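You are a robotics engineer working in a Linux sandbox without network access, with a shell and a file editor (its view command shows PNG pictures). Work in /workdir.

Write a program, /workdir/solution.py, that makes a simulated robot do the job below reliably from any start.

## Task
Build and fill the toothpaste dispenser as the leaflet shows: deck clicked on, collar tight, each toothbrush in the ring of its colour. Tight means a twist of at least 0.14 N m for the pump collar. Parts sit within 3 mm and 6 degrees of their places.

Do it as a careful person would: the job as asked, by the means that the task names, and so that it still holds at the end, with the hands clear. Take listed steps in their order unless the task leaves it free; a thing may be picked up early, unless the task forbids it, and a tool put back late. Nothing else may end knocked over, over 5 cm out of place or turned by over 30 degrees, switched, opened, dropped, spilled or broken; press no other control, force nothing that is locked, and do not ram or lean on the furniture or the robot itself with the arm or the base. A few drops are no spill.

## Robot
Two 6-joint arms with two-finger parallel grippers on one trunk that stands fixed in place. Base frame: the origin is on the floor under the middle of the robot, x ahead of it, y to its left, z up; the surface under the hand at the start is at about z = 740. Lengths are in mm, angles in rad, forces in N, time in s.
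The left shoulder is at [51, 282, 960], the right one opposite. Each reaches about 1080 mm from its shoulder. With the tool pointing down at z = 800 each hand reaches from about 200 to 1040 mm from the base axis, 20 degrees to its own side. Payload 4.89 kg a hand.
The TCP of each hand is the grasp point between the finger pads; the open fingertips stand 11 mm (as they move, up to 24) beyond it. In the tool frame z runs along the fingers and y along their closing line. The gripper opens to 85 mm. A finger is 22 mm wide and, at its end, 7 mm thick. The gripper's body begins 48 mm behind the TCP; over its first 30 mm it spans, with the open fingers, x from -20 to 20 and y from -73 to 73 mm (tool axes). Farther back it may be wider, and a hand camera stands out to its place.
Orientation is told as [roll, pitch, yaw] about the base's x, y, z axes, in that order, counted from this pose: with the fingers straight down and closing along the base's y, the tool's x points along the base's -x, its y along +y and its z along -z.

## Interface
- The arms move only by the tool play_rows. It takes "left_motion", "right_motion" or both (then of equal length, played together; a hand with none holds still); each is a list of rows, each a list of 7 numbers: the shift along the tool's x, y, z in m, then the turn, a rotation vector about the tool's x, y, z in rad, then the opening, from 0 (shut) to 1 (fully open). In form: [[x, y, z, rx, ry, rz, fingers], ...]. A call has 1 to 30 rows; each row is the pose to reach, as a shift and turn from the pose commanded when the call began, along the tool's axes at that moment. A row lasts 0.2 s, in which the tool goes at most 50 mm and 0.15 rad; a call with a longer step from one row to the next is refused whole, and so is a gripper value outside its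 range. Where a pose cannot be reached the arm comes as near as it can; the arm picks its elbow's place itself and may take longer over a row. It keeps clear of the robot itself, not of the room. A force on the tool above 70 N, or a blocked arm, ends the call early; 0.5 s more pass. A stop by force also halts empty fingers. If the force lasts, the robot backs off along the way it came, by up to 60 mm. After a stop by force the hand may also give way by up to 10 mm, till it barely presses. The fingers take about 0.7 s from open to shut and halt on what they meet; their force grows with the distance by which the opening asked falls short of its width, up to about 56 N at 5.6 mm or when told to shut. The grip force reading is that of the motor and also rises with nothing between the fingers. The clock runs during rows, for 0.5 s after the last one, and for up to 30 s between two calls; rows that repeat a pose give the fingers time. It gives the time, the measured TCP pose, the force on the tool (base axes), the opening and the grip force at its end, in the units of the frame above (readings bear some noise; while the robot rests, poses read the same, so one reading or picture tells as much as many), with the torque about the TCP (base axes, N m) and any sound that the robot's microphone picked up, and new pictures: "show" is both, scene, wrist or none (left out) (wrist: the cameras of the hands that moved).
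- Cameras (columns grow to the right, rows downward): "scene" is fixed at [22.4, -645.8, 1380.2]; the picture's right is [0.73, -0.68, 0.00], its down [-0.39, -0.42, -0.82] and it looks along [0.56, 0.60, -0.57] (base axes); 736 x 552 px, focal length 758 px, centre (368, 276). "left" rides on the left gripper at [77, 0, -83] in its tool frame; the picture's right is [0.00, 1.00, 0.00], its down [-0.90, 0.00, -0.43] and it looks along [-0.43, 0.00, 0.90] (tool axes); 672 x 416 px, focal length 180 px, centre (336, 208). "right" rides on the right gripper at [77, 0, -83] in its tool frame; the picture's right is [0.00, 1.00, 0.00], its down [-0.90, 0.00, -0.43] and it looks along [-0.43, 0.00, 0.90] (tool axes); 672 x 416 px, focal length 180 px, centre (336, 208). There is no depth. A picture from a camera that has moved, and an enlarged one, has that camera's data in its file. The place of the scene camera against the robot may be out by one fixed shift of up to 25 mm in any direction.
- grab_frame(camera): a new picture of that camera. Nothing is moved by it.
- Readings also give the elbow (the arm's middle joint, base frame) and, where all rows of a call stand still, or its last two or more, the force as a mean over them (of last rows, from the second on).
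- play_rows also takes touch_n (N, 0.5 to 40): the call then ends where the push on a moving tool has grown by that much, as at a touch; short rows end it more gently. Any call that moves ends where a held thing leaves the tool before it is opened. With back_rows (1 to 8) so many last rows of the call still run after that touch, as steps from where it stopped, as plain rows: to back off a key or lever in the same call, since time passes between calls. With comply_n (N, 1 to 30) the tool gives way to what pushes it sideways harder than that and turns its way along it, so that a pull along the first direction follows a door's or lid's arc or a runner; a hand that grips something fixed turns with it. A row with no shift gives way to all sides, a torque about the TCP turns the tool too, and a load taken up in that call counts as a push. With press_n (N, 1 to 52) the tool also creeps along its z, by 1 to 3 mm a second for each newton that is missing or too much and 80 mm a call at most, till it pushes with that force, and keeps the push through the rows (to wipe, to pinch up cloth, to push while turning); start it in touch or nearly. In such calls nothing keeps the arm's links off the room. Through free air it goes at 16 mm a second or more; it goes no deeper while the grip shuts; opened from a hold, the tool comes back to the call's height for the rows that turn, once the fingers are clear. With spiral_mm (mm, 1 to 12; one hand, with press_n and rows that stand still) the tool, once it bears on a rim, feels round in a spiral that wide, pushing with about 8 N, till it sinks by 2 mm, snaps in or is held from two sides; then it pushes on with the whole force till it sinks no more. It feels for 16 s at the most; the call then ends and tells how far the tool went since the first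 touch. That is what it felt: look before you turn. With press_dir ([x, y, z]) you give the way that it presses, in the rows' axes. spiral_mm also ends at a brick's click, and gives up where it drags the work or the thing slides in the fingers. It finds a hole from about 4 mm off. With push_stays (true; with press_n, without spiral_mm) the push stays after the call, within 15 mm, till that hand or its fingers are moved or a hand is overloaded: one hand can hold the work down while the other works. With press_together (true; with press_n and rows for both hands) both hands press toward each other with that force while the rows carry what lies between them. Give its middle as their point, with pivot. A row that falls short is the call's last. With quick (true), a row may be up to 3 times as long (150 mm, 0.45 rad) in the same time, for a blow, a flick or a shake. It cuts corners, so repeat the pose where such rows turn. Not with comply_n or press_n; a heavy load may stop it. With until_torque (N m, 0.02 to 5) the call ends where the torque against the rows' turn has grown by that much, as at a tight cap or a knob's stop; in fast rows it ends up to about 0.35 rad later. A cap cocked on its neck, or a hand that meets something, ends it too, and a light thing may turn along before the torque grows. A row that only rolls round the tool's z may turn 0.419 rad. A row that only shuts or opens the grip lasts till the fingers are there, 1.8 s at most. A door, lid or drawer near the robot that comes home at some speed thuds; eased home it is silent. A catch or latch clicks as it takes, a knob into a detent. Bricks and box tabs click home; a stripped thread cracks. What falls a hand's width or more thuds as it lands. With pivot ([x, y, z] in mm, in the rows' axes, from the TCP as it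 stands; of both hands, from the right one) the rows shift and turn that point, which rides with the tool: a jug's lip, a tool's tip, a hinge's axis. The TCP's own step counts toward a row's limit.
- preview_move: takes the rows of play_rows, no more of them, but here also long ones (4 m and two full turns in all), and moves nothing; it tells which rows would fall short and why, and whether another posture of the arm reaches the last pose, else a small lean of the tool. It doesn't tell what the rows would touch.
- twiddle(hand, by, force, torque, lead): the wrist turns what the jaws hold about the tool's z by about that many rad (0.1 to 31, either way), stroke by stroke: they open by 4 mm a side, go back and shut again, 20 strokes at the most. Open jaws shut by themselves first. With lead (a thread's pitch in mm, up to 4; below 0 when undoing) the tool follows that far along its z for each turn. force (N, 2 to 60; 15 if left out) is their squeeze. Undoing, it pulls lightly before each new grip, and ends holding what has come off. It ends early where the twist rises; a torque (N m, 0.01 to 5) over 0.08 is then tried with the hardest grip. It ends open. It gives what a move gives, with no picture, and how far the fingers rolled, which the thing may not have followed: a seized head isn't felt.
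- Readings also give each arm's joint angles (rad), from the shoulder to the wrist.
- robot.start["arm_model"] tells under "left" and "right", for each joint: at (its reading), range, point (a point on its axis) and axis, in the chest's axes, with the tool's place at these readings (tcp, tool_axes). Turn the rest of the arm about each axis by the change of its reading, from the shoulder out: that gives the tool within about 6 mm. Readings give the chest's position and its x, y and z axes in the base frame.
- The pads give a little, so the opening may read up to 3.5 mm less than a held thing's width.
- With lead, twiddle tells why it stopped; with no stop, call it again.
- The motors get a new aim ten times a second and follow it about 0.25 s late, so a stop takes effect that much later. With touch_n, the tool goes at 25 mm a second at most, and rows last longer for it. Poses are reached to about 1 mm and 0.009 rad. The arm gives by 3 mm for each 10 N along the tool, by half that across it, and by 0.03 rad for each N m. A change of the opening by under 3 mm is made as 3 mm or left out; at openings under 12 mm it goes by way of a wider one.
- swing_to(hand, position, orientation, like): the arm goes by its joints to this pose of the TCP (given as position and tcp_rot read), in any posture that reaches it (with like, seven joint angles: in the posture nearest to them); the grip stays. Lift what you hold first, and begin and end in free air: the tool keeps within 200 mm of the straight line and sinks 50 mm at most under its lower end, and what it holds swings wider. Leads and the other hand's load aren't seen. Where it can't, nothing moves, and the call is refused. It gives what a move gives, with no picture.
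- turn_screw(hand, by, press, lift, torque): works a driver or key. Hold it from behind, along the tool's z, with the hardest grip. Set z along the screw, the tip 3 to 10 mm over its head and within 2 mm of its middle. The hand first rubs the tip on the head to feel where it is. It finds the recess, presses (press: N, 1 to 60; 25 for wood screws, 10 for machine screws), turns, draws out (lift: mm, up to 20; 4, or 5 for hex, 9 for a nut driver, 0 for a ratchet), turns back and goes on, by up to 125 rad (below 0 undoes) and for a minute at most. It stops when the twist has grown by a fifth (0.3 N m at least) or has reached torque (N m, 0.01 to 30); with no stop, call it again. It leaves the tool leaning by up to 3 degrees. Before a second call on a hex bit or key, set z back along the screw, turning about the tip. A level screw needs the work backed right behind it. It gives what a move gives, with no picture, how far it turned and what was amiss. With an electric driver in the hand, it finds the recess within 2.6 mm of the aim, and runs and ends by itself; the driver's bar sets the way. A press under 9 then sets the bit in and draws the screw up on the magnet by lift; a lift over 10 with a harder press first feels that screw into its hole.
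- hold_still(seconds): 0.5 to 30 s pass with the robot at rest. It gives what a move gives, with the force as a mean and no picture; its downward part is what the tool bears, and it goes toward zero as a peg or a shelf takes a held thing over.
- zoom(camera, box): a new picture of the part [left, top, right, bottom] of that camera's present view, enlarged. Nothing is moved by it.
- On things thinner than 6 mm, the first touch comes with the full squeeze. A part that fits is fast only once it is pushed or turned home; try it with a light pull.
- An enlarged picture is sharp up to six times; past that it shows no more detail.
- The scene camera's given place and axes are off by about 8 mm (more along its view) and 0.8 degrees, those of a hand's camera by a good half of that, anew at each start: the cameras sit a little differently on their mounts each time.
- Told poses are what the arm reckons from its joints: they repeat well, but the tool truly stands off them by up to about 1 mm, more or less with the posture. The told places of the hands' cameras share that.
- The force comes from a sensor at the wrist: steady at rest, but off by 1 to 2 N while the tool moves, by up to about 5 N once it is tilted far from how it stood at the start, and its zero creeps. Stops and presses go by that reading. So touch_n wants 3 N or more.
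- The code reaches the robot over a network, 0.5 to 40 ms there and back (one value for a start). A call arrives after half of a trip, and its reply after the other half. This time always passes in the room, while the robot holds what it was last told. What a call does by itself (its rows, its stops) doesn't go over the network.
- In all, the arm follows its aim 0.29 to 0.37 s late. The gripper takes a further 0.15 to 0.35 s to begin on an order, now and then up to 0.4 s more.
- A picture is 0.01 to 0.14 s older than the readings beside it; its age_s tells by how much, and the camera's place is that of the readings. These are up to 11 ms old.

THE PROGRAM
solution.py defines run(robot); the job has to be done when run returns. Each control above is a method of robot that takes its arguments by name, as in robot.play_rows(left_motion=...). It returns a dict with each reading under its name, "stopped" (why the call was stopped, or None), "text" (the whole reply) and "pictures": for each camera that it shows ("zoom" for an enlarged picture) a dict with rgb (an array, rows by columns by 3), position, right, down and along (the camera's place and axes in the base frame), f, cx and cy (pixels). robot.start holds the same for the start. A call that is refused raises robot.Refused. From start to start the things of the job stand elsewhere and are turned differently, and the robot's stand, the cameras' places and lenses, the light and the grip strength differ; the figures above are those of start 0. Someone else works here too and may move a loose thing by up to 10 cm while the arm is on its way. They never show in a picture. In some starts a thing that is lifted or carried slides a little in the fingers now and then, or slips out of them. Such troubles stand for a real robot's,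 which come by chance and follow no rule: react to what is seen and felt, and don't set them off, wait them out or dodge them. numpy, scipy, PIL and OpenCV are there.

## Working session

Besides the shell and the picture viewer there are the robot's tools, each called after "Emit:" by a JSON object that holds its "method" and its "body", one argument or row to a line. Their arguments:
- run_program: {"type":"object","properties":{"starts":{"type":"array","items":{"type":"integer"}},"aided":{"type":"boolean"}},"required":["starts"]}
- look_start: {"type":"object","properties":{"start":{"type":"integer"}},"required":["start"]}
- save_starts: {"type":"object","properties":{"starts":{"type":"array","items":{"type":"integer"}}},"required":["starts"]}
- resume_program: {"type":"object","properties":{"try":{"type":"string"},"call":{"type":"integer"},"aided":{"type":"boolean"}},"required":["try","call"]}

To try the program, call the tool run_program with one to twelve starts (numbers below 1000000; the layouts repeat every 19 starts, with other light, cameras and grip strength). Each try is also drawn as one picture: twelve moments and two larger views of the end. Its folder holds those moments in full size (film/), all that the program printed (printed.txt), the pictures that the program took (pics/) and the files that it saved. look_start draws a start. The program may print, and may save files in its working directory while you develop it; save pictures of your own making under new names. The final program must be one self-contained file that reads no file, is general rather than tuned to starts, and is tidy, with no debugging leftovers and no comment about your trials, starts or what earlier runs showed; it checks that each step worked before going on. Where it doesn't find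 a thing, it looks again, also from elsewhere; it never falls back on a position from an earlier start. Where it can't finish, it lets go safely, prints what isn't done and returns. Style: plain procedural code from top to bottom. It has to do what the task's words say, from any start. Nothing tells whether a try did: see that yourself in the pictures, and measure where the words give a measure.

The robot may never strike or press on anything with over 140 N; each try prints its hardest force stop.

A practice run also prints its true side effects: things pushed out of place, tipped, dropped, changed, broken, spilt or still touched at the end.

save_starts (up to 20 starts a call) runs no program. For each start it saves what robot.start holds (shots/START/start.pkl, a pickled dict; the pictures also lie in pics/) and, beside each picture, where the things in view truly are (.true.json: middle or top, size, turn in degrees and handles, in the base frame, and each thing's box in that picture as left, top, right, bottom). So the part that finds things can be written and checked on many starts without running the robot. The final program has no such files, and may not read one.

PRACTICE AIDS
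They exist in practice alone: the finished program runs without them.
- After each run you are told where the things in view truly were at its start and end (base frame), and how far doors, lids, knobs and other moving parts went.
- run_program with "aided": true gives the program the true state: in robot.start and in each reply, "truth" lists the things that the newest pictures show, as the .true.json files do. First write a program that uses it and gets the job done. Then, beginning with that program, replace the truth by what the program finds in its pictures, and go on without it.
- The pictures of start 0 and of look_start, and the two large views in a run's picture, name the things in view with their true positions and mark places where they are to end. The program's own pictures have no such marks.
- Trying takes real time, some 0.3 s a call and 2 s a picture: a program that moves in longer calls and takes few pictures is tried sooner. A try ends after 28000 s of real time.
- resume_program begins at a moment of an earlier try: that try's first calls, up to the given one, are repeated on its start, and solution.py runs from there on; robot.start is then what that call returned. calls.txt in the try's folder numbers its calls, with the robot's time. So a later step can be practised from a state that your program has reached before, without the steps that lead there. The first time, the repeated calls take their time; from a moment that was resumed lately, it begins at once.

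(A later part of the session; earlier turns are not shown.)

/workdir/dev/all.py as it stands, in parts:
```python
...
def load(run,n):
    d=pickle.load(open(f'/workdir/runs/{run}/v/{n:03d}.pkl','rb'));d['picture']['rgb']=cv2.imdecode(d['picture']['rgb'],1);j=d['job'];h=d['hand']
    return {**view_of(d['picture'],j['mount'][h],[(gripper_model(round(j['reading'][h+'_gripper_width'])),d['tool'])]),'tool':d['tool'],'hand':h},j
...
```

```bash
cd /workdir; cat src/50_arm.py src/60_plan.py
```

```text
# ---------------------------------------------------------------- the arms and their grippers

UPPER_ARM, FOREARM, WRIST_ASIDE, WRIST_LINK, HAND_LENGTH = 425.0, 392.0, 134.0, 100.0, 242.0
OPEN = 85.0


def shoulder(hand):
    return np.array([60.0, 420.0 * SIDE[hand], 960.0])


def joints(hand, tool):
    """The six joint angles for a tool pose, elbow up, or None if it is out of reach."""
    side, pointing = SIDE[hand], tool[:3, 2]
    wrist = tool[:3, 3] - HAND_LENGTH * pointing - shoulder(hand)
    if wrist[0] < 150 or np.hypot(*wrist[:2]) < 220 or pointing[2] > -0.45:
        return None
    bearing = np.arctan2(wrist[1], wrist[0]) + side * np.arcsin(WRIST_ASIDE / np.hypot(*wrist[:2]))
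    outward, aside = turn("z", np.degrees(bearing))[:3, :2].T
    link = unit(np.cross(pointing, aside))
    end = wrist - WRIST_LINK * link
    out, up = end @ outward, end[2]
    stretch = (out ** 2 + up ** 2 - UPPER_ARM ** 2 - FOREARM ** 2) / (2 * UPPER_ARM * FOREARM)
    roll = side * np.arctan2(np.cross(link, tool[:3, 0]) @ pointing, -link @ tool[:3, 0])
    if stretch > 0.97 or abs(roll) > 3.0:
        return None
    elbow = np.arccos(stretch)
    lift = np.arctan2(out, up) - np.arctan2(FOREARM * np.sin(elbow), UPPER_ARM + FOREARM * stretch)
    return np.array([bearing, lift, elbow, np.arctan2(link @ outward, link[2]), np.arccos(-side * pointing @ aside), roll])


def posture(hand, angles):
    """The tool pose for the joint angles, and the arm's line from the elbow to the wrist."""
    side = SIDE[hand]
    bearing, lift, elbow, pitch, swing, roll = angles
    outward, aside = turn("z", np.degrees(bearing))[:3, :2].T
    upper, fore, link = (outward * np.sin(a) + UP * np.cos(a) for a in (lift, lift + elbow, pitch))
    pointing = -side * np.cos(swing) * aside + np.sin(swing) * np.cross(aside, link)
    across = np.cross(pointing, link) * np.sin(side * roll) - link * np.cos(roll)
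    chain = shoulder(hand) + np.cumsum([UPPER_ARM * upper, FOREARM * fore, -side * WRIST_ASIDE * aside,
                                        WRIST_LINK * link], axis=0)
    tool = shift(*(chain[-1] + HAND_LENGTH * pointing))
    tool[:3, :3] = np.c_[across, np.cross(pointing, across), pointing]
    return tool, chain


def fingertip(opening):
    """How far the fingertips stand beyond the TCP."""
    return np.sqrt(57.15 ** 2 - (opening / 2 - 5.5) ** 2) - 32.5


def gripper_boxes(opening):
    half, tip = opening / 2, fingertip(opening)
    finger = [(11, half, half + 7, tip - 38, tip), (11, half + 7, half + 14, tip - 38, tip - 6),
              (17, half, half + 32, tip - 60, tip - 33), (20, 8, 55 + 18 * opening / OPEN, -90, tip - 60)]
    body = [(-20, 20, -42, 42, -98, -48), (-40, 40, -40, 40, -200, -96), (-54, -30, -17, 17, -122, -78),
            (40, 66, -14, 14, -142, -110), (64, 100, -16, 16, -120, -80)]
    return [(-x, x, *sorted((side * y0, side * y1)), z0, z1) for x, y0, y1, z0, z1 in finger for side in (-1, 1)] + body


@functools.cache
def gripper_model(opening):
    """What a wrist camera sees of its own gripper, a little enlarged."""
    return mesh([("black", box(*np.add(limits, [-1.5, 1.5, -0.7, 0.7, 0, 1.5]))) for limits in gripper_boxes(opening)[:9]])


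@functools.cache
def gripper_dots(opening):
    dots = []
    for limits in np.reshape(gripper_boxes(opening), (-1, 3, 2)):
        spacing = 4 if limits[2, 1] > -30 else 9
        lines = [np.linspace(low, high, int((high - low) / spacing) + 2) for low, high in limits]
        grid = np.stack(np.meshgrid(*lines), axis=-1).reshape(-1, 3)
        dots.append(grid[np.isclose(grid[:, :, None], limits).any((1, 2))])
    return np.concatenate(dots)


def arm_dots(hand, angles):
    """Dots on the underside of the forearm and the wrist."""
    chain = posture(hand, angles)[1]
    middles = np.concatenate([np.linspace(a, b, 8) for a, b in itertools.pairwise(chain)])
    bowl = lathe([(0, -65), (32, -56), (56, -32), (65, 0)], corners=10).reshape(-1, 3)
    return (middles[:, None] + bowl).reshape(-1, 3)


def tool_pose(job, hand):
    pose = shift(*job["reading"][hand + "_position"])
    pose[:3, :3] = Rotation.from_euler("xyz", job["reading"][hand + "_tcp_rot"]).as_matrix()
    return pose @ DOWN


def line(start, end, pace=40.0):
    """Poses along the straight way between two poses, at most pace apart."""
    step = np.r_[end[:3, 3] - start[:3, 3], rotation_vector(end @ inverse(start))]
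    count = int(max(np.linalg.norm(step[:3]) / pace, np.linalg.norm(step[3:]) / 0.13)) + 1
    return [nudged(start, step * k / count, start[:3, 3]) for k in range(1, count + 1)]


def play(job, hand, poses, **options):
    """Sends a hand through the poses, one a row. Tells whether it came to the end."""
    for first in range(0, len(poses), 22):
        batch = poses[first:first + 22]
        steps = [inverse(job["aim"][hand]) @ pose for pose in batch]
        rows = [np.r_[step[:3, 3] / 1000, rotation_vector(step), job["opening"][hand] / OPEN].tolist() for step in steps]
        job["reading"] = job["robot"].play_rows(**{hand + "_motion": rows}, **options)
        reached = tool_pose(job, hand)
        if job["reading"]["stopped"] or np.linalg.norm((reached - batch[-1])[:3, 3]) > 6:
            note(job, "stop", str(job["reading"]["stopped"]).split("; the commanded")[0].replace("the force on the tool changed by as much as was asked", "touch"), (reached - batch[-1])[:3, 3], job["reading"][hand + "_contact_force"])  # DEBUG
            job["aim"][hand] = reached
            return False
        job["aim"][hand] = batch[-1]
    return True


def move(job, hand, goal, pace=40.0, **options):
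    return play(job, hand, line(job["aim"][hand], goal, pace) + [goal], **options)


def rise(job, hand, height, pace=20.0):
    return move(job, hand, shift(z=height) @ job["aim"][hand], pace)


def set_fingers(job, hand, opening):
    """Opens or shuts the fingers. Gives the opening that they then read."""
    job["opening"][hand] = float(np.clip(opening, 0, OPEN))
    play(job, hand, [job["aim"][hand]] * 3)
    return job["reading"][hand + "_gripper_width"]


def settle(job, hand, goal, spot):
    """Goes to a pose and trims it until a spot that rides with the tool is where it should be."""
    move(job, hand, goal, 10)
    for _ in range(4):
        miss = apply(goal, spot) - apply(tool_pose(job, hand), spot)
        if np.hypot(*miss[:2]) < 0.3 and abs(miss[2]) < 0.4 or np.linalg.norm(miss) > 3:
            return
        play(job, hand, [shift(*(0.6 * miss)) @ job["aim"][hand]] * 2)


# ---------------------------------------------------------------- room to move

MAP_CORNER = np.array([100.0, -1050.0])
MAP_SIZE = np.array([1250, 1950])
MARGINS = (1, 3, 7, 14)
HOVER = 55.0
LOOKOUT = 1070.0
RELEASE = 7.0
PARKED = {hand: shift(300, 430 * SIDE[hand], 1080) @ DOWN for hand in HANDS}


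def map_cells(points):
    return np.clip(np.rint(points[..., :2] - MAP_CORNER), 0, MAP_SIZE - 1).astype(np.int32)


def height_maps(job, without=None):
    """The height of what stands on the table, mm by mm, once for each margin around the things."""
    faces = np.concatenate([apply(pose, MODELS[name]["faces"]) for name, pose in job["poses"].items() if name != without]
                           or [np.zeros((0, 3, 3))])
    tops, cells = faces[:, :, 2].max(1), map_cells(faces)
    heights = np.full(MAP_SIZE[::-1], TABLE, np.float32)
    for k in np.argsort(tops):
        cv2.fillConvexPoly(heights, cells[k], max(float(tops[k]), TABLE))
    maps = []
    for margin in range(1, MARGINS[-1] + 1):
        heights = cv2.dilate(heights, cv2.getStructuringElement((cv2.MORPH_RECT, cv2.MORPH_CROSS)[margin % 2], (3, 3)))
        if margin in MARGINS:
            maps.append(heights)
    return np.dstack(maps)


def headroom(maps, points):
    """How far the points stay above everything, for each margin."""
    cells = map_cells(points)
    return (points[:, 2:] - maps[cells[:, 1], cells[:, 0]]).min(0)


def stance_cost(maps, hand, tool, openings):
    """How awkward and how cramped a tool pose is; infinite if it cannot be taken."""
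    angles = joints(hand, tool)
    if angles is None or abs(angles[5]) > 2.9:
        return np.inf
    dots = np.concatenate([arm_dots(hand, angles), *[apply(tool, gripper_dots(round(width))) for width in openings]])
    cramped = (np.inf, 4, 1.2, 0.3, 0)[(headroom(maps, dots) > 1).sum()]
    return cramped + (angle_between(tool[:3, 2], -UP) / 30) ** 2 + 6 * max(0.65 - angles[2], 0) + 0.1 * abs(angles[5])


def raised(hand, tool, height):
    """The tool pose lifted to at least a height, and drawn back if it is out of reach there."""
    lifted = shift(z=max(height - tool[2, 3], 0)) @ tool
    back = unit((shoulder(hand) - tool[:3, 3]) * (1, 1, 0))
    options = (shift(*(back * distance)) @ lifted for distance in range(0, 400, 10))
    return next((pose for pose in options if joints(hand, pose) is not None), None)


def swing(hand, start, end):
    """Poses along the way on which all joints turn evenly."""
    first, last = joints(hand, start), joints(hand, end)
    rough = [posture(hand, angles)[0] for angles in np.linspace(first, last, 5)]
    count = 4 * max(len(line(a, b)) for a, b in itertools.pairwise(rough))
    shares = np.r_[0.4, np.arange(1, count), count - 0.4, count] / count
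    return [posture(hand, first + share * (last - first))[0] for share in shares]


def route(job, hand, goal):
    """Poses that lead up, across and down to the goal, clear of everything, or None."""
    name, grip = job["held"][hand] or (None, None)
    maps, start = height_maps(job, name), job["aim"][hand]
    dots = gripper_dots(round(job["opening"][hand]))
    if name:
        dots = np.r_[dots, apply(grip, MODELS[name]["dots"])]

    def room(tool):
        angles = joints(hand, tool)
        return np.full(len(MARGINS), -np.inf) if angles is None else headroom(maps, np.r_[apply(tool, dots), arm_dots(hand, angles)])

    for height in np.arange(min(start[2, 3], goal[2, 3]), 1250, 20):
        a, b = raised(hand, start, height), raised(hand, goal, height)
        if a is None or b is None:
            return None
        up, across, down = line(start, a, 25), swing(hand, a, b), line(b, goal, 25)
        if (all(room(tool)[-1] > 15 for tool in [a] + across)
                and all(room(tool)[-1] > 10 for p, q in itertools.pairwise(across) for tool in line(p, q, 15)[:-1])
                and all(room(tool)[0] >= min(room(end)[0] - 1, 0) for end, leg in ((start, up), (goal, down)) for tool in leg)):
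            return up + across + down
    return None


def travel(job, hand, goal):
    """Parks the other arm and brings this one to the goal. Tells whether it got there."""
    other = OTHER[hand]
    if goal is None:
        return False
    if goal is not PARKED[hand] and not np.allclose(job["aim"][other], PARKED[other]):
        if not travel(job, other, PARKED[other]):
            return False
    poses = route(job, hand, goal)
    return poses is not None and play(job, hand, poses + [goal] * 2)


# ---------------------------------------------------------------- where parts are held and where they go

def grasps(spot, width, depth, yaws, leans, squeeze=8.0, drop=0.0, cost=0.0):
    """Ways to hold a part about a spot, with the fingertips depth beyond it.

    At yaw 0 the fingers close along the part's y. The part is let go drop short of its seat.
    """
    return [{"tool": shift(*spot) @ turn("z", yaw) @ turn("y", lean) @ DOWN @ turn("z", flip) @ shift(z=depth - fingertip(width)),
             "width": width, "squeeze": squeeze, "drop": drop, "cost": cost}
            for yaw in yaws for lean in leans for flip in (0, 180)]


LEANS = (0, -12, 12, -25, 25)
ALL_ROUND = range(0, 180, 30)
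GRASPS = {
    "pump": grasps((0, 0, 50), 32, 10, (0, 90), LEANS) + grasps((0, 0, 73), 24, 8, ALL_ROUND, LEANS, cost=4),
    "brush rest": grasps((0, 0, 43), 6, 11, (90,), (*LEANS, -38, 38)) + grasps((0, 0, 43), 22, 11, (0,), (*LEANS, -38, 38), cost=2),
    "paddle": grasps((0, 0, 51), 4.4, 7, (0,), (0, -10, 10), drop=10),
    "drawer": (grasps((0, -52, 15), 14, 8, (90,), (0,)) + grasps((0, -47, 15), 14, 7, (90,), (-15, -30), cost=-0.5)
               + grasps((0, -47, 15), 14, 7, (90,), (10, 20), drop=26, cost=3)),
    "deck": grasps((-3, 13, 26), 6, 6.5, (0,), (0,)),
    "collar": grasps((0, 0, 9), 38, 6, ALL_ROUND, (0,)) + grasps((0, 0, 11), 38, 4, ALL_ROUND, LEANS[1:], cost=2),
    "soap holder": grasps((0, 0, 12), 62, 6, (90,), (0,), drop=2) + grasps((0, 0, 12), 62, 5, (90,), LEANS[1:], drop=5, cost=1),
    "soap": grasps((0, 0, 16), 38, 6, (0,), (0,), drop=4.5) + grasps((0, 0, 16), 52, 6, (90,), (0,), drop=4.5),
    "tube": grasps((0, 0, 50), 35.4, 7, (90,), (-55, -45, -35, 35, 45, 55), squeeze=3),
    **{name: grasps((0, 0, 72), 54, 10, ALL_ROUND, LEANS, squeeze=3) for name in BEAKERS},
    **{name: grasps((0, 0, 171), 12, 11, (90,), (*LEANS, -38, 38)) for name in BRUSHES},
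}


def seat(parent, spot, depth, yaws, way=UP):
    """Where a part sits on its parent, how far along the way it is free of it, and how it may be turned."""
    return {"parent": parent, "poses": [shift(*spot) @ turn("z", yaw) for yaw in yaws], "depth": depth, "way": np.array(way)}


ANY_TURN = range(0, 360, 15)
SEATS = {
    "pump": seat("case", (-76, -22, 4), 18, (0, 90, 180, 270)),
    "brush rest": seat("case", (-45, 40, 4), 8, (0, 180)),
    "paddle": seat("case", (-76, -56.05, 4), 58, (0,)),
    "drawer": seat("case", (60, -31, 4), 64, (0,), (0, -1, 0)),
    "deck": seat("case", (0, 0, 56), 30, (0,)),
    "collar": seat("pump", (0, 0, 64), 18, ANY_TURN),
    "soap holder": seat("deck", (2, -28, DECK_TOP), 6, (0, 180)),
    "soap": seat("soap holder", (0, 0, 3), 13, (0, 180)),
    **{name: seat("deck", (84, y, DECK_TOP), 7, ANY_TURN) for name, y in zip(BEAKERS, (31, -31))},
    "tube": seat("pump", (0, 0, 59), 23, (0, 180)),
    **{name: seat("deck", (x, RING_Y, -50), 62, (0,)) for name, x in RING_X.items()},
}


def seat_poses(job, name):
    """The poses in which a part is in its place, and the way out of it."""
    parent = job["poses"][SEATS[name]["parent"]]
    if SEATS[name]["parent"] == "pump":
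        parent = shift(*apply(parent, (0, 0, 80))) @ turn("z", heading(job["poses"]["case"])) @ shift(z=-80)
    return [parent @ pose for pose in SEATS[name]["poses"]], parent[:3, :3] @ SEATS[name]["way"]


def nearest(poses, pose):
    return max(poses, key=lambda other: np.sum(other[:3, :3] * pose[:3, :3]))


def offset(name, a, b):
    """How far apart two poses of a part are, in mm and in degrees."""
    middle = MODELS[name]["middle"]
    turned = angle_between(a[:3, 2], b[:3, 2]) if name in ROUND else np.degrees(np.linalg.norm(rotation_vector(inverse(a) @ b)))
    return np.linalg.norm(apply(a, middle) - apply(b, middle)), turned


def ways_to_take(maps, name, pose):
    """Each hand and grasp that can take a part from a pose, with its cost and the opening to come with."""
    found = []
    for hand, grasp in itertools.product(HANDS, GRASPS[name]):
        tool = pose @ grasp["tool"]
        if joints(hand, shift(z=HOVER) @ tool) is None:
            continue
        cost, opening = min((stance_cost(maps, hand, tool, (opening, grasp["width"])) + extra, opening)
                            for spare, extra in ((22, 0), (13, 0.5), (7, 1.5))
                            for opening in [min(grasp["width"] + spare, OPEN)])
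        if cost < np.inf:
            crossing = max(-SIDE[hand] * tool[1, 3], 0) / 150
            found.append({"hand": hand, "grasp": grasp, "opening": opening, "cost": cost + grasp["cost"] + crossing})
    return sorted(found, key=lambda plan: plan["cost"])


def best_transfer(maps, takes, targets, way, depth):
    """The cheapest of the ways to take a part that also brings it to one of the targets, or None."""
    best = None
    for take, target in itertools.product(takes, targets):
        if best and take["cost"] >= best["cost"]:
            break
        hand, grasp = take["hand"], take["grasp"]
        tool = target @ grasp["tool"]
        before = shift(*(way * (depth + 4))) @ tool
        if joints(hand, shift(z=35) @ before) is None or stance_cost(maps, hand, before, (grasp["width"],)) == np.inf:
            continue
        cost = take["cost"] + stance_cost(maps, hand, shift(*(way * grasp["drop"])) @ tool, (grasp["width"], grasp["width"] + RELEASE))
        if cost < (best["cost"] if best else np.inf):
            best = {**take, "target": target, "cost": cost}
    return best
```

```bash
cd /workdir; cat src/70_look.py src/80_handle.py; cat dev/dbg.py dev/all.py dev/main1.py dev/main3.py dev/build.sh; cat tmp/d1.py tmp/p1.py tmp/v.sh
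```

```text
# ---------------------------------------------------------------- looking at things

def zoom(job, hand, box):
    picture = job["robot"].zoom(camera=hand, box=[int(value) for value in box])["pictures"]["zoom"]
    tool = camera_pose(picture) @ inverse(job["lens"][hand]["place"])
    gripper = gripper_model(round(job["reading"][hand + "_gripper_width"]))
    keep_picture(job, hand, picture, tool)  # DEBUG
    return {**view_of(picture, job["mount"][hand], [(gripper, tool)]), "hand": hand}


def look(job, hand, points):
    """An enlarged view of the points from where the hand stands."""
    lens = job["lens"][hand]
    pixels = project(mounted({**lens, "told": tool_pose(job, hand) @ lens["place"]}, job["mount"][hand]), points)
    low, high = np.clip([pixels.min(0) - 10, pixels.max(0) + 10], 0, lens["size"])
    half = np.maximum(high - low, lens["size"] / 6) / 2
    middle = np.clip((low + high) / 2, half, lens["size"] - half)
    return zoom(job, hand, [*(middle - half), *(middle + half)])


def look_at(job, hand, name):
    return look(job, hand, apply(job["poses"][name], MODELS[name]["dots"]))


def others(job, name):
    return [(MODELS[other], pose) for other, pose in job["poses"].items() if other != name]


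def set_pose(job, name, pose):
    """Notes where a thing is. What is built into the dispenser moves with the case and the deck."""
    motion = pose @ inverse(job["poses"][name])
    for other in job["built"] if name in ("case", "deck") and name in job["built"] else [name]:
        job["poses"][other] = motion @ job["poses"][other]


def measure(job, hand, name, slack, **options):
    """Corrects the pose of a thing from a new picture. Tells whether the thing was seen there."""
    view = look_at(job, hand, name)
    pose, found = fit(MODELS[name], job["poses"][name], [view], others(job, name), slack, **options)
    show_fit(job, name, view, pose, found)  # DEBUG
    if found > 0.2:
        set_pose(job, name, pose)
    return found > 0.2


def measure_grip(job, hand):
    """Corrects how the held part sits in the fingers. Tells whether it is still there."""
    name, grip = job["held"][hand]
    tool = tool_pose(job, hand)
    job["poses"][name] = tool @ grip
    if not measure(job, hand, name, GRIPPED, frame=tool @ shift(z=15)):
        return False
    job["held"][hand] = name, inverse(tool) @ job["poses"][name]
    return True


def calibrate(job, hand):
    """Finds how a hand's camera sits on its mount by looking at the deck from several sides."""
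    middle, views = apply(job["poses"]["deck"], (-15, 10, DECK_TOP)), []
    for yaw, lean, distance in ((-90, 0, 240), (-45, 0, 330), (0, -25, 230), (0, 10, 260), (45, 0, 330), (90, 0, 230), (135, 0, 250)):
        tool = shift(*middle) @ turn("z", SIDE[hand] * yaw) @ turn("y", lean) @ DOWN @ shift(-55, 0, 84 - distance)
        if joints(hand, tool) is not None and travel(job, hand, tool):
            views.append(look(job, hand, apply(job["poses"]["deck"], MODELS["deck"]["corners"] * 1.1)))
    solved = solve_mount(views)
    note(job, "calibrated", hand, len(views), solved and (six(solved[0]), six(solved[1])))  # DEBUG
    if solved:
        job["mount"][hand], job["poses"]["deck"] = solved
        plate = apply(solved[1], MODELS["deck"]["dots"])
        greys = np.concatenate([sample(view["rgb"], project(mounted(view, solved[0]), plate)[None])[0] for view in views])
        job["grey"][hand] = np.median(greys / (greys[:, 1:2] + 1e-6), axis=0)
    return solved is not None


def overview(job, hand, x, y):
    """A wide view from high above a place, or from as near to it as the hand gets. Gives a list of one or none."""
    tool = raised(hand, shift(x, y, LOOKOUT) @ DOWN, LOOKOUT)
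    return [zoom(job, hand, job["lens"][hand]["size"][[0, 1, 0, 1]] * (1 / 6, 0, 5 / 6, 2 / 3))] if travel(job, hand, tool) else []


def find_deck(job):
    """Looks over the table until the coloured rings of the deck are seen."""
    for (x, y), hand in itertools.product(((520, 40), (680, 100), (520, 300), (720, 350)), HANDS):
        for view in overview(job, hand, x, SIDE[hand] * y):
            if (rings := ring_centres(view)) is not None:
                job["poses"]["deck"] = deck_pose(rings)
                return True
    return False


def survey(job, aside=0.0):
    """Views of the whole table."""
    x, y = job["hub"] + aside
    views = [view for hand in HANDS[::-1] for ahead, out in ((60, 110), (290, 110), (290, 370), (60, 370))
             for view in overview(job, hand, x + ahead, y + SIDE[hand] * out)]
    return [{**view, "labels": colour_labels(view, job["grey"][view["hand"]])} for view in views]


# ---------------------------------------------------------------- taking and placing

SEARCH = [(0, 0), (0, 0), (0.5, 0), (-0.5, 0), (0, 0.5), (0, -0.5), (0.7, 0.7), (-0.7, -0.7), (0.7, -0.7), (-0.7, 0.7)]


def let_go(job, hand, width):
    """Opens the fingers a little and lifts the hand off."""
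    name, grip = job["held"][hand]
    job["poses"][name], job["held"][hand] = tool_pose(job, hand) @ grip, None
    set_fingers(job, hand, width + RELEASE)
    rise(job, hand, 30, 10)
    job["opening"][hand] = OPEN
    play(job, hand, line(job["aim"][hand], raised(hand, job["aim"][hand], job["aim"][hand][2, 3] + 25), 8))


def take(job, name, plan):
    """Grips a part and lifts it. Tells whether the hand holds it."""
    hand, grasp, planned = plan["hand"], plan["grasp"], job["poses"][name]
    job["opening"][hand] = OPEN
    if not travel(job, hand, shift(z=HOVER) @ planned @ grasp["tool"]):
        return False
    if not measure(job, hand, name, LOOSE if name in ("tube", "paddle", *BRUSHES) else STANDING):
        return False
    tool = job["poses"][name] @ grasp["tool"]
    set_fingers(job, hand, plan["opening"])
    move(job, hand, shift(z=30) @ tool)
    if not move(job, hand, tool, 4, touch_n=6):
        rise(job, hand, HOVER)
        return False
    measure(job, hand, name, LOOSE)
    width = set_fingers(job, hand, grasp["width"] - grasp["squeeze"])
    note(job, "gripped", name, width, job["reading"][hand + "_gripper_force"], job["reading"][hand + "_contact_force"])  # DEBUG
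    job["held"][hand] = name, inverse(tool_pose(job, hand)) @ job["poses"][name]
    return rise(job, hand, HOVER, 12) and measure_grip(job, hand)


def insert(job, hand, target, way, depth, drop):
    """Feels the held part along the way into its place. Tells whether it went in."""
    name, grip = job["held"][hand]
    sideways = np.array([target[:3, 0], np.cross(way, target[:3, 0])])
    left = depth
    for aside in SEARCH:
        def tool(out):
            return shift(*(way * out + aside @ sideways)) @ target @ inverse(grip)

        settle(job, hand, tool(left + 2), grip[:3, 3])
        trim = shift(*(job["aim"][hand] - tool(left + 2))[:3, 3] * 0.5)
        end = drop - 1.0 if drop == 0 and way[2] > 0.5 else drop
        outs = [out for out in np.arange(left + 0.5, end, -1.5) if out > left - 4 or out < end + 4 or round((left - out) / 1.5) % 3 == 0]
        play(job, hand, [trim @ tool(out) for out in [*outs, end]], touch_n=5)
        left = (tool_pose(job, hand) @ grip - target)[:3, 3] @ way
        note(job, "insert", name, aside, "left", round(left, 2), job["reading"][hand + "_contact_force"])  # DEBUG
        if drop + 1.5 < left < depth - 2:
            play(job, hand, [job["aim"][hand]] * 15, press_n=40, press_dir=(-way @ job["aim"][hand][:3, :3]).tolist())
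            job["aim"][hand] = tool_pose(job, hand)
            measure_grip(job, hand)
            grip = job["held"][hand][1]
            left = (tool_pose(job, hand) @ grip - target)[:3, 3] @ way
            note(job, "pressed", job["reading"]["text"], "left", left)  # DEBUG
        if left < drop + 1.5:
            return True
        move(job, hand, shift(*(2 * way)) @ job["aim"][hand])
    return False


def put_in(job, name, plan):
    hand, grasp, parent, depth = plan["hand"], plan["grasp"], SEATS[name]["parent"], SEATS[name]["depth"]
    way = seat_poses(job, name)[1]
    if not travel(job, hand, shift(*(way * (depth + 5) + 5 * UP)) @ plan["target"] @ inverse(job["held"][hand][1])):
        return False
    if not measure_grip(job, hand):
        return False
    if name != "deck":
        measure(job, hand, "deck" if "deck" in job["built"] else "case", STANDING)
    if parent not in ("case", "deck"):
        measure(job, hand, parent, (0.8, 0.8, 0.2, 0.002, 0.002, 0.01))
    targets, way = seat_poses(job, name)
    target = shift(z=0.5 * (name == "drawer")) @ nearest(targets, plan["target"])
    done = insert(job, hand, target, way, depth, {"deck": 5, "collar": 8}.get(name, grasp["drop"]))
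    if name == "deck":
        play(job, hand, [job["aim"][hand]] * 12, press_n=45)
        note(job, job["reading"]["text"], "left", (tool_pose(job, hand) @ job["held"][hand][1] - target)[:3, 3])  # DEBUG
        job["aim"][hand] = tool_pose(job, hand)
    if name == "collar":
        move(job, hand, shift(z=-9) @ job["aim"][hand], 1.5, touch_n=4)
        note(job, "left", (tool_pose(job, hand) @ job["held"][hand][1] - target)[:3, 3])  # DEBUG
        job["reading"] = job["robot"].twiddle(hand=hand, by=12, force=25, torque=0.2, lead=3)
        note(job, job["reading"]["text"], "left", (tool_pose(job, hand) @ job["held"][hand][1] - target)[:3, 3])  # DEBUG
        job["aim"][hand] = tool_pose(job, hand)
    let_go(job, hand, grasp["width"])
    if done:
        job["poses"][name] = target
    measure(job, hand, name, LOOSE)
    note(job, "placed", name, done, offset(name, job["poses"][name], target))  # DEBUG
    return done


def set_down(job, name, plan):
    hand, target = plan["hand"], plan["target"]
    if not travel(job, hand, shift(z=15) @ target @ inverse(job["held"][hand][1])) or not measure_grip(job, hand):
        return False
    move(job, hand, shift(z=6) @ target @ inverse(job["held"][hand][1]))
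    move(job, hand, shift(z=-2) @ target @ inverse(job["held"][hand][1]), 1.5, touch_n=4)
    let_go(job, hand, plan["grasp"]["width"])
    return measure(job, hand, name, STANDING)


def install(job, name):
    maps = height_maps(job, name)
    plan = best_transfer(maps, ways_to_take(maps, name, job["poses"][name]), *seat_poses(job, name), SEATS[name]["depth"])
    note(job, "=== install", name, plan and (plan["hand"], plan["cost"], plan["opening"], six(plan["grasp"]["tool"])))  # DEBUG
    if plan is None:
        return False
    if name == "deck":
        travel(job, plan["hand"], shift(z=70) @ plan["target"] @ plan["grasp"]["tool"])
        measure(job, plan["hand"], "case", STANDING)
    if take(job, name, plan) and put_in(job, name, plan):
        job["built"].append(name)
    return name in job["built"]


def new_job(robot):
    job = {"robot": robot, "reading": robot.start, "poses": {}, "built": ["case"], "held": dict.fromkeys(HANDS),
           "opening": dict.fromkeys(HANDS, OPEN), "mount": dict.fromkeys(HANDS, np.eye(4)), "aim": {}, "lens": {}, "grey": {}}
    for hand in HANDS:
        picture = robot.grab_frame(camera=hand)["pictures"][hand]
        job["aim"][hand] = tool_pose(job, hand)
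        job["lens"][hand] = {"place": inverse(job["aim"][hand]) @ camera_pose(picture), "f": picture["f"],
                             "centre": np.array([picture["cx"], picture["cy"]]), "size": np.array(picture["rgb"].shape[1::-1])}
    return job


import pickle as _pickle, time as _time, os as _os, json as _json, glob as _glob
np.set_printoptions(precision=2,suppress=True,linewidth=200)
_N=[0]
def six(T): return np.r_[T[:3,3],Rotation.from_matrix(T[:3,:3]).as_euler('xyz',degrees=True)]
def note(job,*a):
    with open('log.txt','a') as f: print(f"[{job['reading']['t']:.0f}s c{_time.process_time():.0f}]",*a,file=f)
def draw(v,bodies,others=()):
    im=(255*(np.clip(v['rgb'],0,255)/255)**.8).astype(np.uint8)
    for i,(m,T) in enumerate(bodies):
        n,s=contour(m,T,v,bodies[:i]+bodies[i+1:]+list(others))
        for u in project(v,apply(T,edge_points(m,n,s))): im[int(round(u[1])):int(round(u[1]))+1,int(round(u[0]))]=(255,0,255)
    return im
def keep_picture(job,hand,picture,tool):
    _N[0]+=1;_os.makedirs('v',exist_ok=True)
    p=dict(picture);p['rgb']=cv2.imencode('.jpg',p['rgb'],[cv2.IMWRITE_JPEG_QUALITY,97,cv2.IMWRITE_JPEG_SAMPLING_FACTOR,cv2.IMWRITE_JPEG_SAMPLING_FACTOR_444])[1]
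    j={k:v for k,v in job.items() if k not in('robot','reading','views','free')};j['reading']={k:v for k,v in job['reading'].items() if k not in('pictures','arm_model')}
    _pickle.dump(dict(picture=p,hand=hand,tool=tool,job=j),open(f'v/{_N[0]:03d}.pkl','wb'))
def show_fit(job,name,view,pose,found):
    old=job['poses'].get(name,pose);m=MODELS[name]['middle']
    note(job,f'  fit#{_N[0]}',name,np.round(found,2),'d',apply(pose,m)-apply(old,m),np.degrees(rotation_vector(pose@inverse(old))))
    im=draw(view,[(MODELS[name],pose)],others(job,name));cv2.putText(im,f'{_N[0]} {name} {np.round(found,2)}',(5,20),0,0.7,(255,255,0),2)
    cv2.imwrite(f'v/{_N[0]:03d}.jpg',im[...,::-1],[cv2.IMWRITE_JPEG_QUALITY,92,cv2.IMWRITE_JPEG_SAMPLING_FACTOR,cv2.IMWRITE_JPEG_SAMPLING_FACTOR_444])
_NAMES={'dispenser case':'case','brush rest':'brush rest','paste pump':'pump','push paddle':'paddle','floss drawer':'drawer','mint toothpaste':'tube','small beaker':'first beaker','soap holder':'soap holder','amber soap':'soap','top deck':'deck','pump collar':'collar',**{c+' toothbrush':c+' brush' for c in('red','yellow','green','blue')}}
def true_poses(items):
    P={}
    for t in items:
        n=_NAMES.get(t['name'])
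        if n is None: continue
        c=t['centre']
        if n=='tube': T=shift(c[0],c[1],753)@turn('z',t['yaw'])@turn('x',96.3)@shift(0,0,-77.5)
        else: T=shift(*c)@turn('z',t['yaw'])@shift(*-MODELS[n]['middle']);T[2,3]=t['foot_top_z'][0]
        if n=='first beaker' and n in P and np.linalg.norm((P[n]-T)[:3,3])>20: n='second beaker'
        P[n]=T
    if 'paddle' in P: P['paddle block']=P['paddle']@shift(0,45,-4)
    for k,c in enumerate(('yellow','blue','red','green')):
        if c+' brush' in P: P['brush block']=P[c+' brush']@shift(67.5-45*k,0,-4)
    return P
def layout_truth(s):
    items=[]
    for d in _glob.glob('/workdir/shots/*'):
        if int(d.split('/')[-1])%19==s%19:
            for f in _glob.glob(d+'/pics/*.true.json'):
                j=_json.load(open(f));items+=j if isinstance(j,list) else j['things']
    f=f'/workdir/runs/009_start{s%19}/truth.pkl'
    if _os.path.exists(f): items+=_pickle.load(open(f,'rb'))
    return true_poses(items)
import glob,sys,pickle,time
for f in sorted(glob.glob('/workdir/src/*.py'))+['/workdir/dev/dbg.py']: exec(compile(open(f).read(),f,'exec'))
sys.path.insert(0,'/workdir/tmp')
from mont import mont
def load(run,n):
    d=pickle.load(open(f'/workdir/runs/{run}/v/{n:03d}.pkl','rb'));d['picture']['rgb']=cv2.imdecode(d['picture']['rgb'],1);j=d['job'];h=d['hand']
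    return {**view_of(d['picture'],j['mount'][h],[(gripper_model(round(j['reading'][h+'_gripper_width'])),d['tool'])]),'tool':d['tool'],'hand':h},j
PAL=np.array([(220,220,220),(150,220,220),(120,130,90),(110,70,50),(220,160,80),(255,255,0),(255,0,0),(0,255,0),(0,0,255),(0,140,120),(60,160,255),(0,0,0)],np.uint8)

def run(robot):
    job=new_job(robot);s=int(_os.getcwd().split('start')[-1].split('_')[0])
    job['poses']=layout_truth(s)
    job['poses']['leaflet']=shift(job['poses']['case'][0,3]+170,job['poses']['case'][1,3],TABLE)@turn('z',-90)
    C=_pickle.load(open('/workdir/dev/cal009.pkl','rb'))
    for h in HANDS:
        if (s,h) in C: job['mount'][h]=C[s,h]
        else: calibrate(job,h)
    for name in SEATS:
        if name=='drawer':
            maps=height_maps(job,'deck');takes=ways_to_take(maps,'deck',job['poses']['deck'])
            for y in range(-300,-620,-20):
                for x in range(50,400,20):
                    T=shift(job['poses']['deck'][0,3]+x,y,TABLE)
                    if headroom(maps,apply(T,MODELS['deck']['dots']))[-1]>-.1: break
                else: continue
                break
            plan=best_transfer(maps,takes,[T,T@turn('z',180)],UP,10)
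            take(job,'deck',plan) and set_down(job,'deck',plan)
        install(job,name)
    for h in HANDS: travel(job,h,PARKED[h])

def run(robot):
    job=new_job(robot)
    for h in HANDS: move(job,h,raised(h,job['aim'][h],LOOKOUT))
    find_deck(job)
    for h in HANDS: calibrate(job,h)
    job['hub']=job['poses']['deck'][:2,3]
    note(job,'first survey pic',_N[0]+1)
    V=survey(job)
    note(job,len(V),table_limits(V))
#!/bin/bash
# dev/build.sh [main]  -> debug build ; dev/build.sh final -> clean build
cd /workdir
if [ "$1" = final ]; then cat src/*.py | grep -v '# DEBUG' > solution.py; else cat src/*.py dev/dbg.py $1 > solution.py; fi
python3 -m py_compile solution.py && rm -rf __pycache__; wc -l solution.py
exec(open('/workdir/dev/all.py').read())
SYM={'pump':90,'brush rest':180,'soap':180,'soap holder':180,'brush block':180,'paddle block':180}
ims=[]
for s in map(int,sys.argv[2:]):
    run=f'013_start{s}';L=open(f'runs/{run}/log.txt').read();n0=int(L.split('first survey pic')[1].split()[0]);G=layout_truth(s);t=time.time()
    V=[]
    for n in range(n0,len(glob.glob(f'runs/{run}/v/*.pkl'))+1):
        v,j=load(run,n);v['labels']=colour_labels(v,j['grey'][v['hand']]);V.append(v)
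    tab=table_limits(V);job={'poses':{'deck':j['poses']['deck']}};out=[]
    for n in ['case','leaflet','paddle block','brush block','paddle',*BRUSHES,*BEAKERS,'tube','pump','brush rest','soap','drawer','soap holder','collar']:
        A=shift(z=753)@turn('x',96.3)@shift(z=-77.5) if n=='tube' else shift(z=740)
        if n in HOMES: T,q=detect(MODELS[n],[job['poses'][HOMES[n][0]]@p for p in HOMES[n][1]],[],V,others(job,n),tab)
        else: T,q=detect(MODELS[n],[],[A],V,others(job,n),tab)
        if T is None: out.append(n.upper()+' none');continue
        job['poses'][n]=T
        if n in G:
            g=G[n] if n not in BEAKERS else min((G[b] for b in BEAKERS),key=lambda g:offset(n,T,g)[0])
            d,a=offset(n,T,g);m=SYM.get(n,360);a=abs((a+m/2)%m-m/2)
            out.append(f'{n[:4]}{q:.2f}'.replace('0.','.')+(f' BAD({d:.0f},{a:.0f})' if d>3 or a>8 else ''))
        else: out.append(f'{n} {q:.2f}')
    print(s,len(V),tab.ravel(),' '.join(out),round(time.time()-t))
    ims+=[draw(V[1],others(job,None)),PAL[unexplained(V[6],others(job,None),tab)]]
mont(ims,sys.argv[1],2,.8)
exec(open('/workdir/dev/all.py').read())
for s in range(19):
    P=layout_truth(s);job=dict(poses=P,built=['case']);out=[];t=time.time()
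    for name in SEATS:
        if name not in P: out.append(name+'?');P[name]=seat_poses(job,name)[0][0];continue
        if name=='drawer': deck=P.pop('deck')
        maps=height_maps(job,name);tk=ways_to_take(maps,name,P[name])
        plan=best_transfer(maps,tk,*seat_poses(job,name),SEATS[name]['depth'])
        if name=='drawer': P['deck']=deck
        out.append(f"{name[:6]}:{plan['hand'][0]}{plan['cost']:.0f}" if plan else f'{name.upper()}({len(tk)})')
        P[name]=seat_poses(job,name)[0][0]
    print(s,' '.join(out),round(time.time()-t))
#!/bin/bash
# tmp/v.sh RUN COLS SCALE n...
d=$1;c=$2;s=$3;shift 3;python3 /workdir/tmp/mont.py $c $s $(for n in "$@"; do printf "/workdir/runs/$d/v/%03d.jpg " $n; done)
```

View /workdir/start0/pics/000_scene.png

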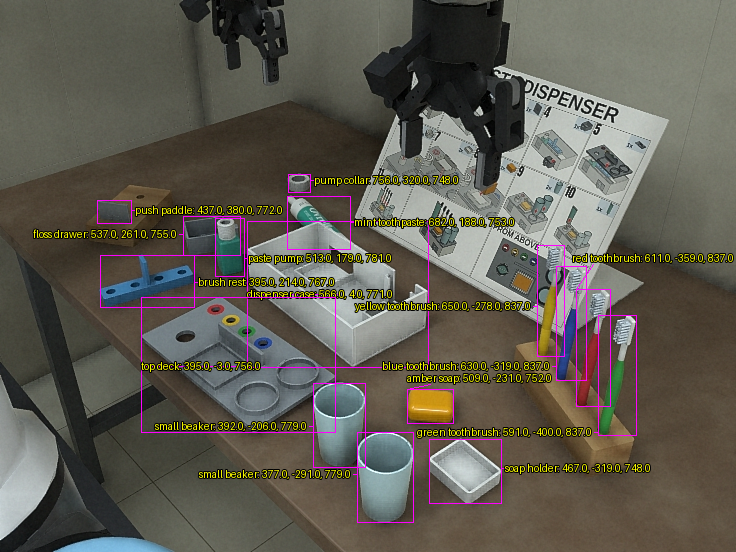

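```bash
cd /workdir; ls tmp | head -100; ls runs; ls pics; df -h /workdir | tail -1; python3 -c "
import json
j=json.load(open('shots/0/pics/000_scene.true.json'))
for t in (j if isinstance(j,list) else j['things']): print({k:v for k,v in t.items() if k!='box'})
" | cut -c1-260
```

```text
a.txt
b.txt
c1.py
cal7.py
col.py
d1.py
d2.py
f1.py
f2.py
f3.py
leaf.png
m0.png
m1.png
m2.png
m3.png
mont.py
o.png
o1.png
o_a.png
p1.py
r1.py
r2.py
r3.py
s1.py
sh.py
sv.py
tab.py
v.sh
002_start1
003_start1
005_start1
006_start1
007_start7
008_start20
009_start0
009_start1
009_start2
009_start3
009_start4
009_start5
009_start6
009_start7
009_start8
009_start9
010_start1
010_start3
011_start3
012_start3
013_start13
013_start14
013_start16
013_start2
013_start7
013_start9
/dev/vda        252G  2.2G   79G   3% /
{'name': 'dispenser case', 'centre': [566.0, 4.0, 771.0], 'size': [236.0, 126.0, 62.0], 'yaw': 87.0, 'tilt': 0, 'foot_top_z': [740.0, 802.0]}
{'name': 'brush rest', 'centre': [395.0, 214.0, 767.0], 'size': [128.0, 28.0, 54.0], 'yaw': -14.0, 'tilt': 0, 'foot_top_z': [740.0, 794.0]}
{'name': 'paste pump', 'centre': [513.0, 179.0, 781.0], 'size': [32.0, 32.0, 82.0], 'yaw': -18.0, 'tilt': 0, 'foot_top_z': [740.0, 822.0]}
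{'name': 'push paddle', 'centre': [437.0, 380.0, 772.0], 'size': [52.0, 5.0, 57.0], 'yaw': -57.0, 'tilt': 0, 'foot_top_z': [744.0, 801.0]}
{'name': 'floss drawer', 'centre': [537.0, 261.0, 755.0], 'size': [56.0, 82.0, 30.0], 'yaw': 65.0, 'tilt': 0, 'foot_top_z': [740.0, 770.0]}
{'name': 'mint toothpaste', 'centre': [682.0, 188.0, 753.0], 'size': [50.0, 34.0, 155.0], 'yaw': -7.0, 'tilt': 97, 'foot_top_z': [724.0, 782.0]}
{'name': 'red toothbrush', 'centre': [611.0, -359.0, 837.0], 'size': [13.0, 18.0, 186.0], 'yaw': -116.0, 'tilt': 0, 'foot_top_z': [744.0, 930.0]}
{'name': 'yellow toothbrush', 'centre': [650.0, -278.0, 837.0], 'size': [13.0, 18.0, 186.0], 'yaw': -116.0, 'tilt': 0, 'foot_top_z': [744.0, 930.0]}
{'name': 'green toothbrush', 'centre': [591.0, -400.0, 837.0], 'size': [13.0, 18.0, 186.0], 'yaw': -116.0, 'tilt': 0, 'foot_top_z': [744.0, 930.0]}
{'name': 'blue toothbrush', 'centre': [630.0, -319.0, 837.0], 'size': [13.0, 18.0, 186.0], 'yaw': -116.0, 'tilt': 0, 'foot_top_z': [744.0, 930.0]}
{'name': 'small beaker', 'centre': [392.0, -206.0, 779.0], 'size': [54.0, 53.0, 78.0], 'yaw': 122.0, 'tilt': 0, 'foot_top_z': [740.0, 818.0]}
{'name': 'small beaker', 'centre': [377.0, -291.0, 779.0], 'size': [54.0, 53.0, 78.0], 'yaw': 1.0, 'tilt': 0, 'foot_top_z': [740.0, 818.0]}
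{'name': 'soap holder', 'centre': [467.0, -319.0, 748.0], 'size': [62.0, 50.0, 16.0], 'yaw': 86.0, 'tilt': 0, 'foot_top_z': [740.0, 756.0]}
{'name': 'amber soap', 'centre': [509.0, -231.0, 752.0], 'size': [52.0, 38.0, 24.0], 'yaw': 131.0, 'tilt': 0, 'foot_top_z': [740.0, 764.0]}
{'name': 'top deck', 'centre': [395.0, -3.0, 756.0], 'size': [236.0, 126.0, 32.0], 'yaw': -88.0, 'tilt': 0, 'foot_top_z': [740.0, 772.0]}
{'name': 'pump collar', 'centre': [756.0, 320.0, 748.0], 'size': [38.0, 38.0, 17.0], 'yaw': -63.0, 'tilt': 0, 'foot_top_z': [740.0, 757.0]}
```

View /workdir/tmp/leaf.png

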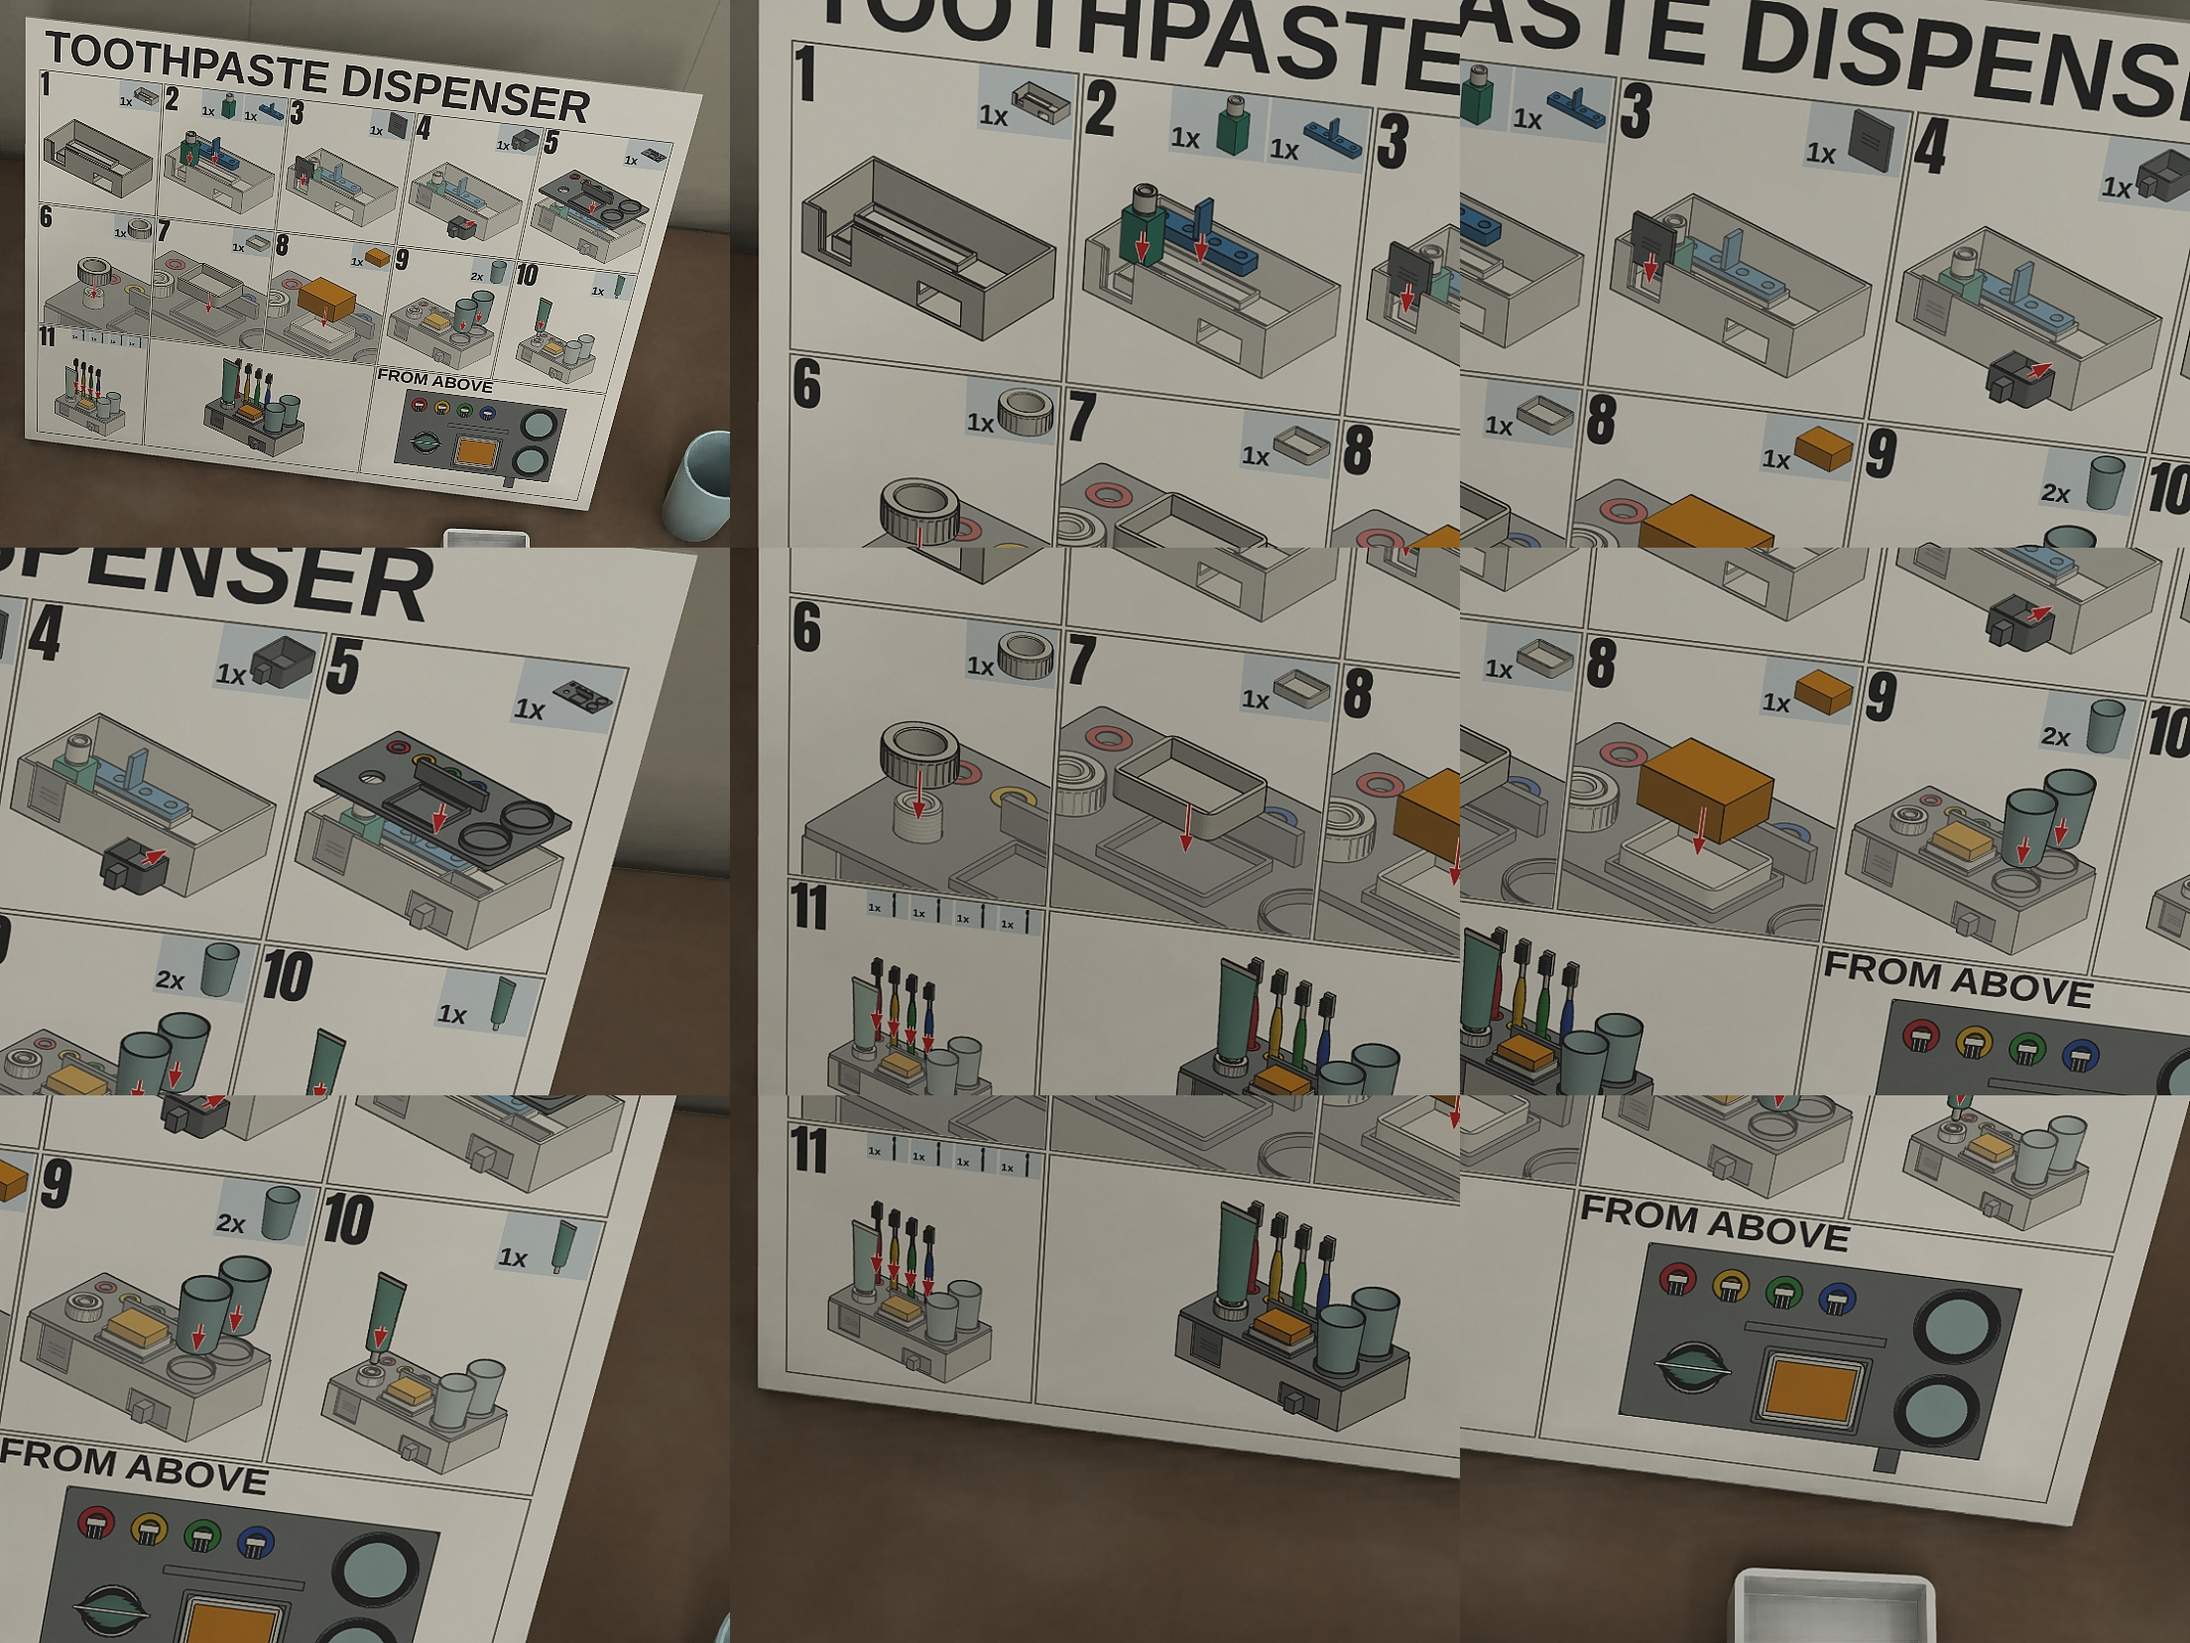

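```bash
cd /workdir; grep -v "fit#" runs/012_start3/log.txt | cut -c1-330 | head -70; ls runs/012_start3
```

```text
calls.txt
film
film.png
printed.txt
solution.pygrep: runs/012_start3/log.txt: No such file or directory
```

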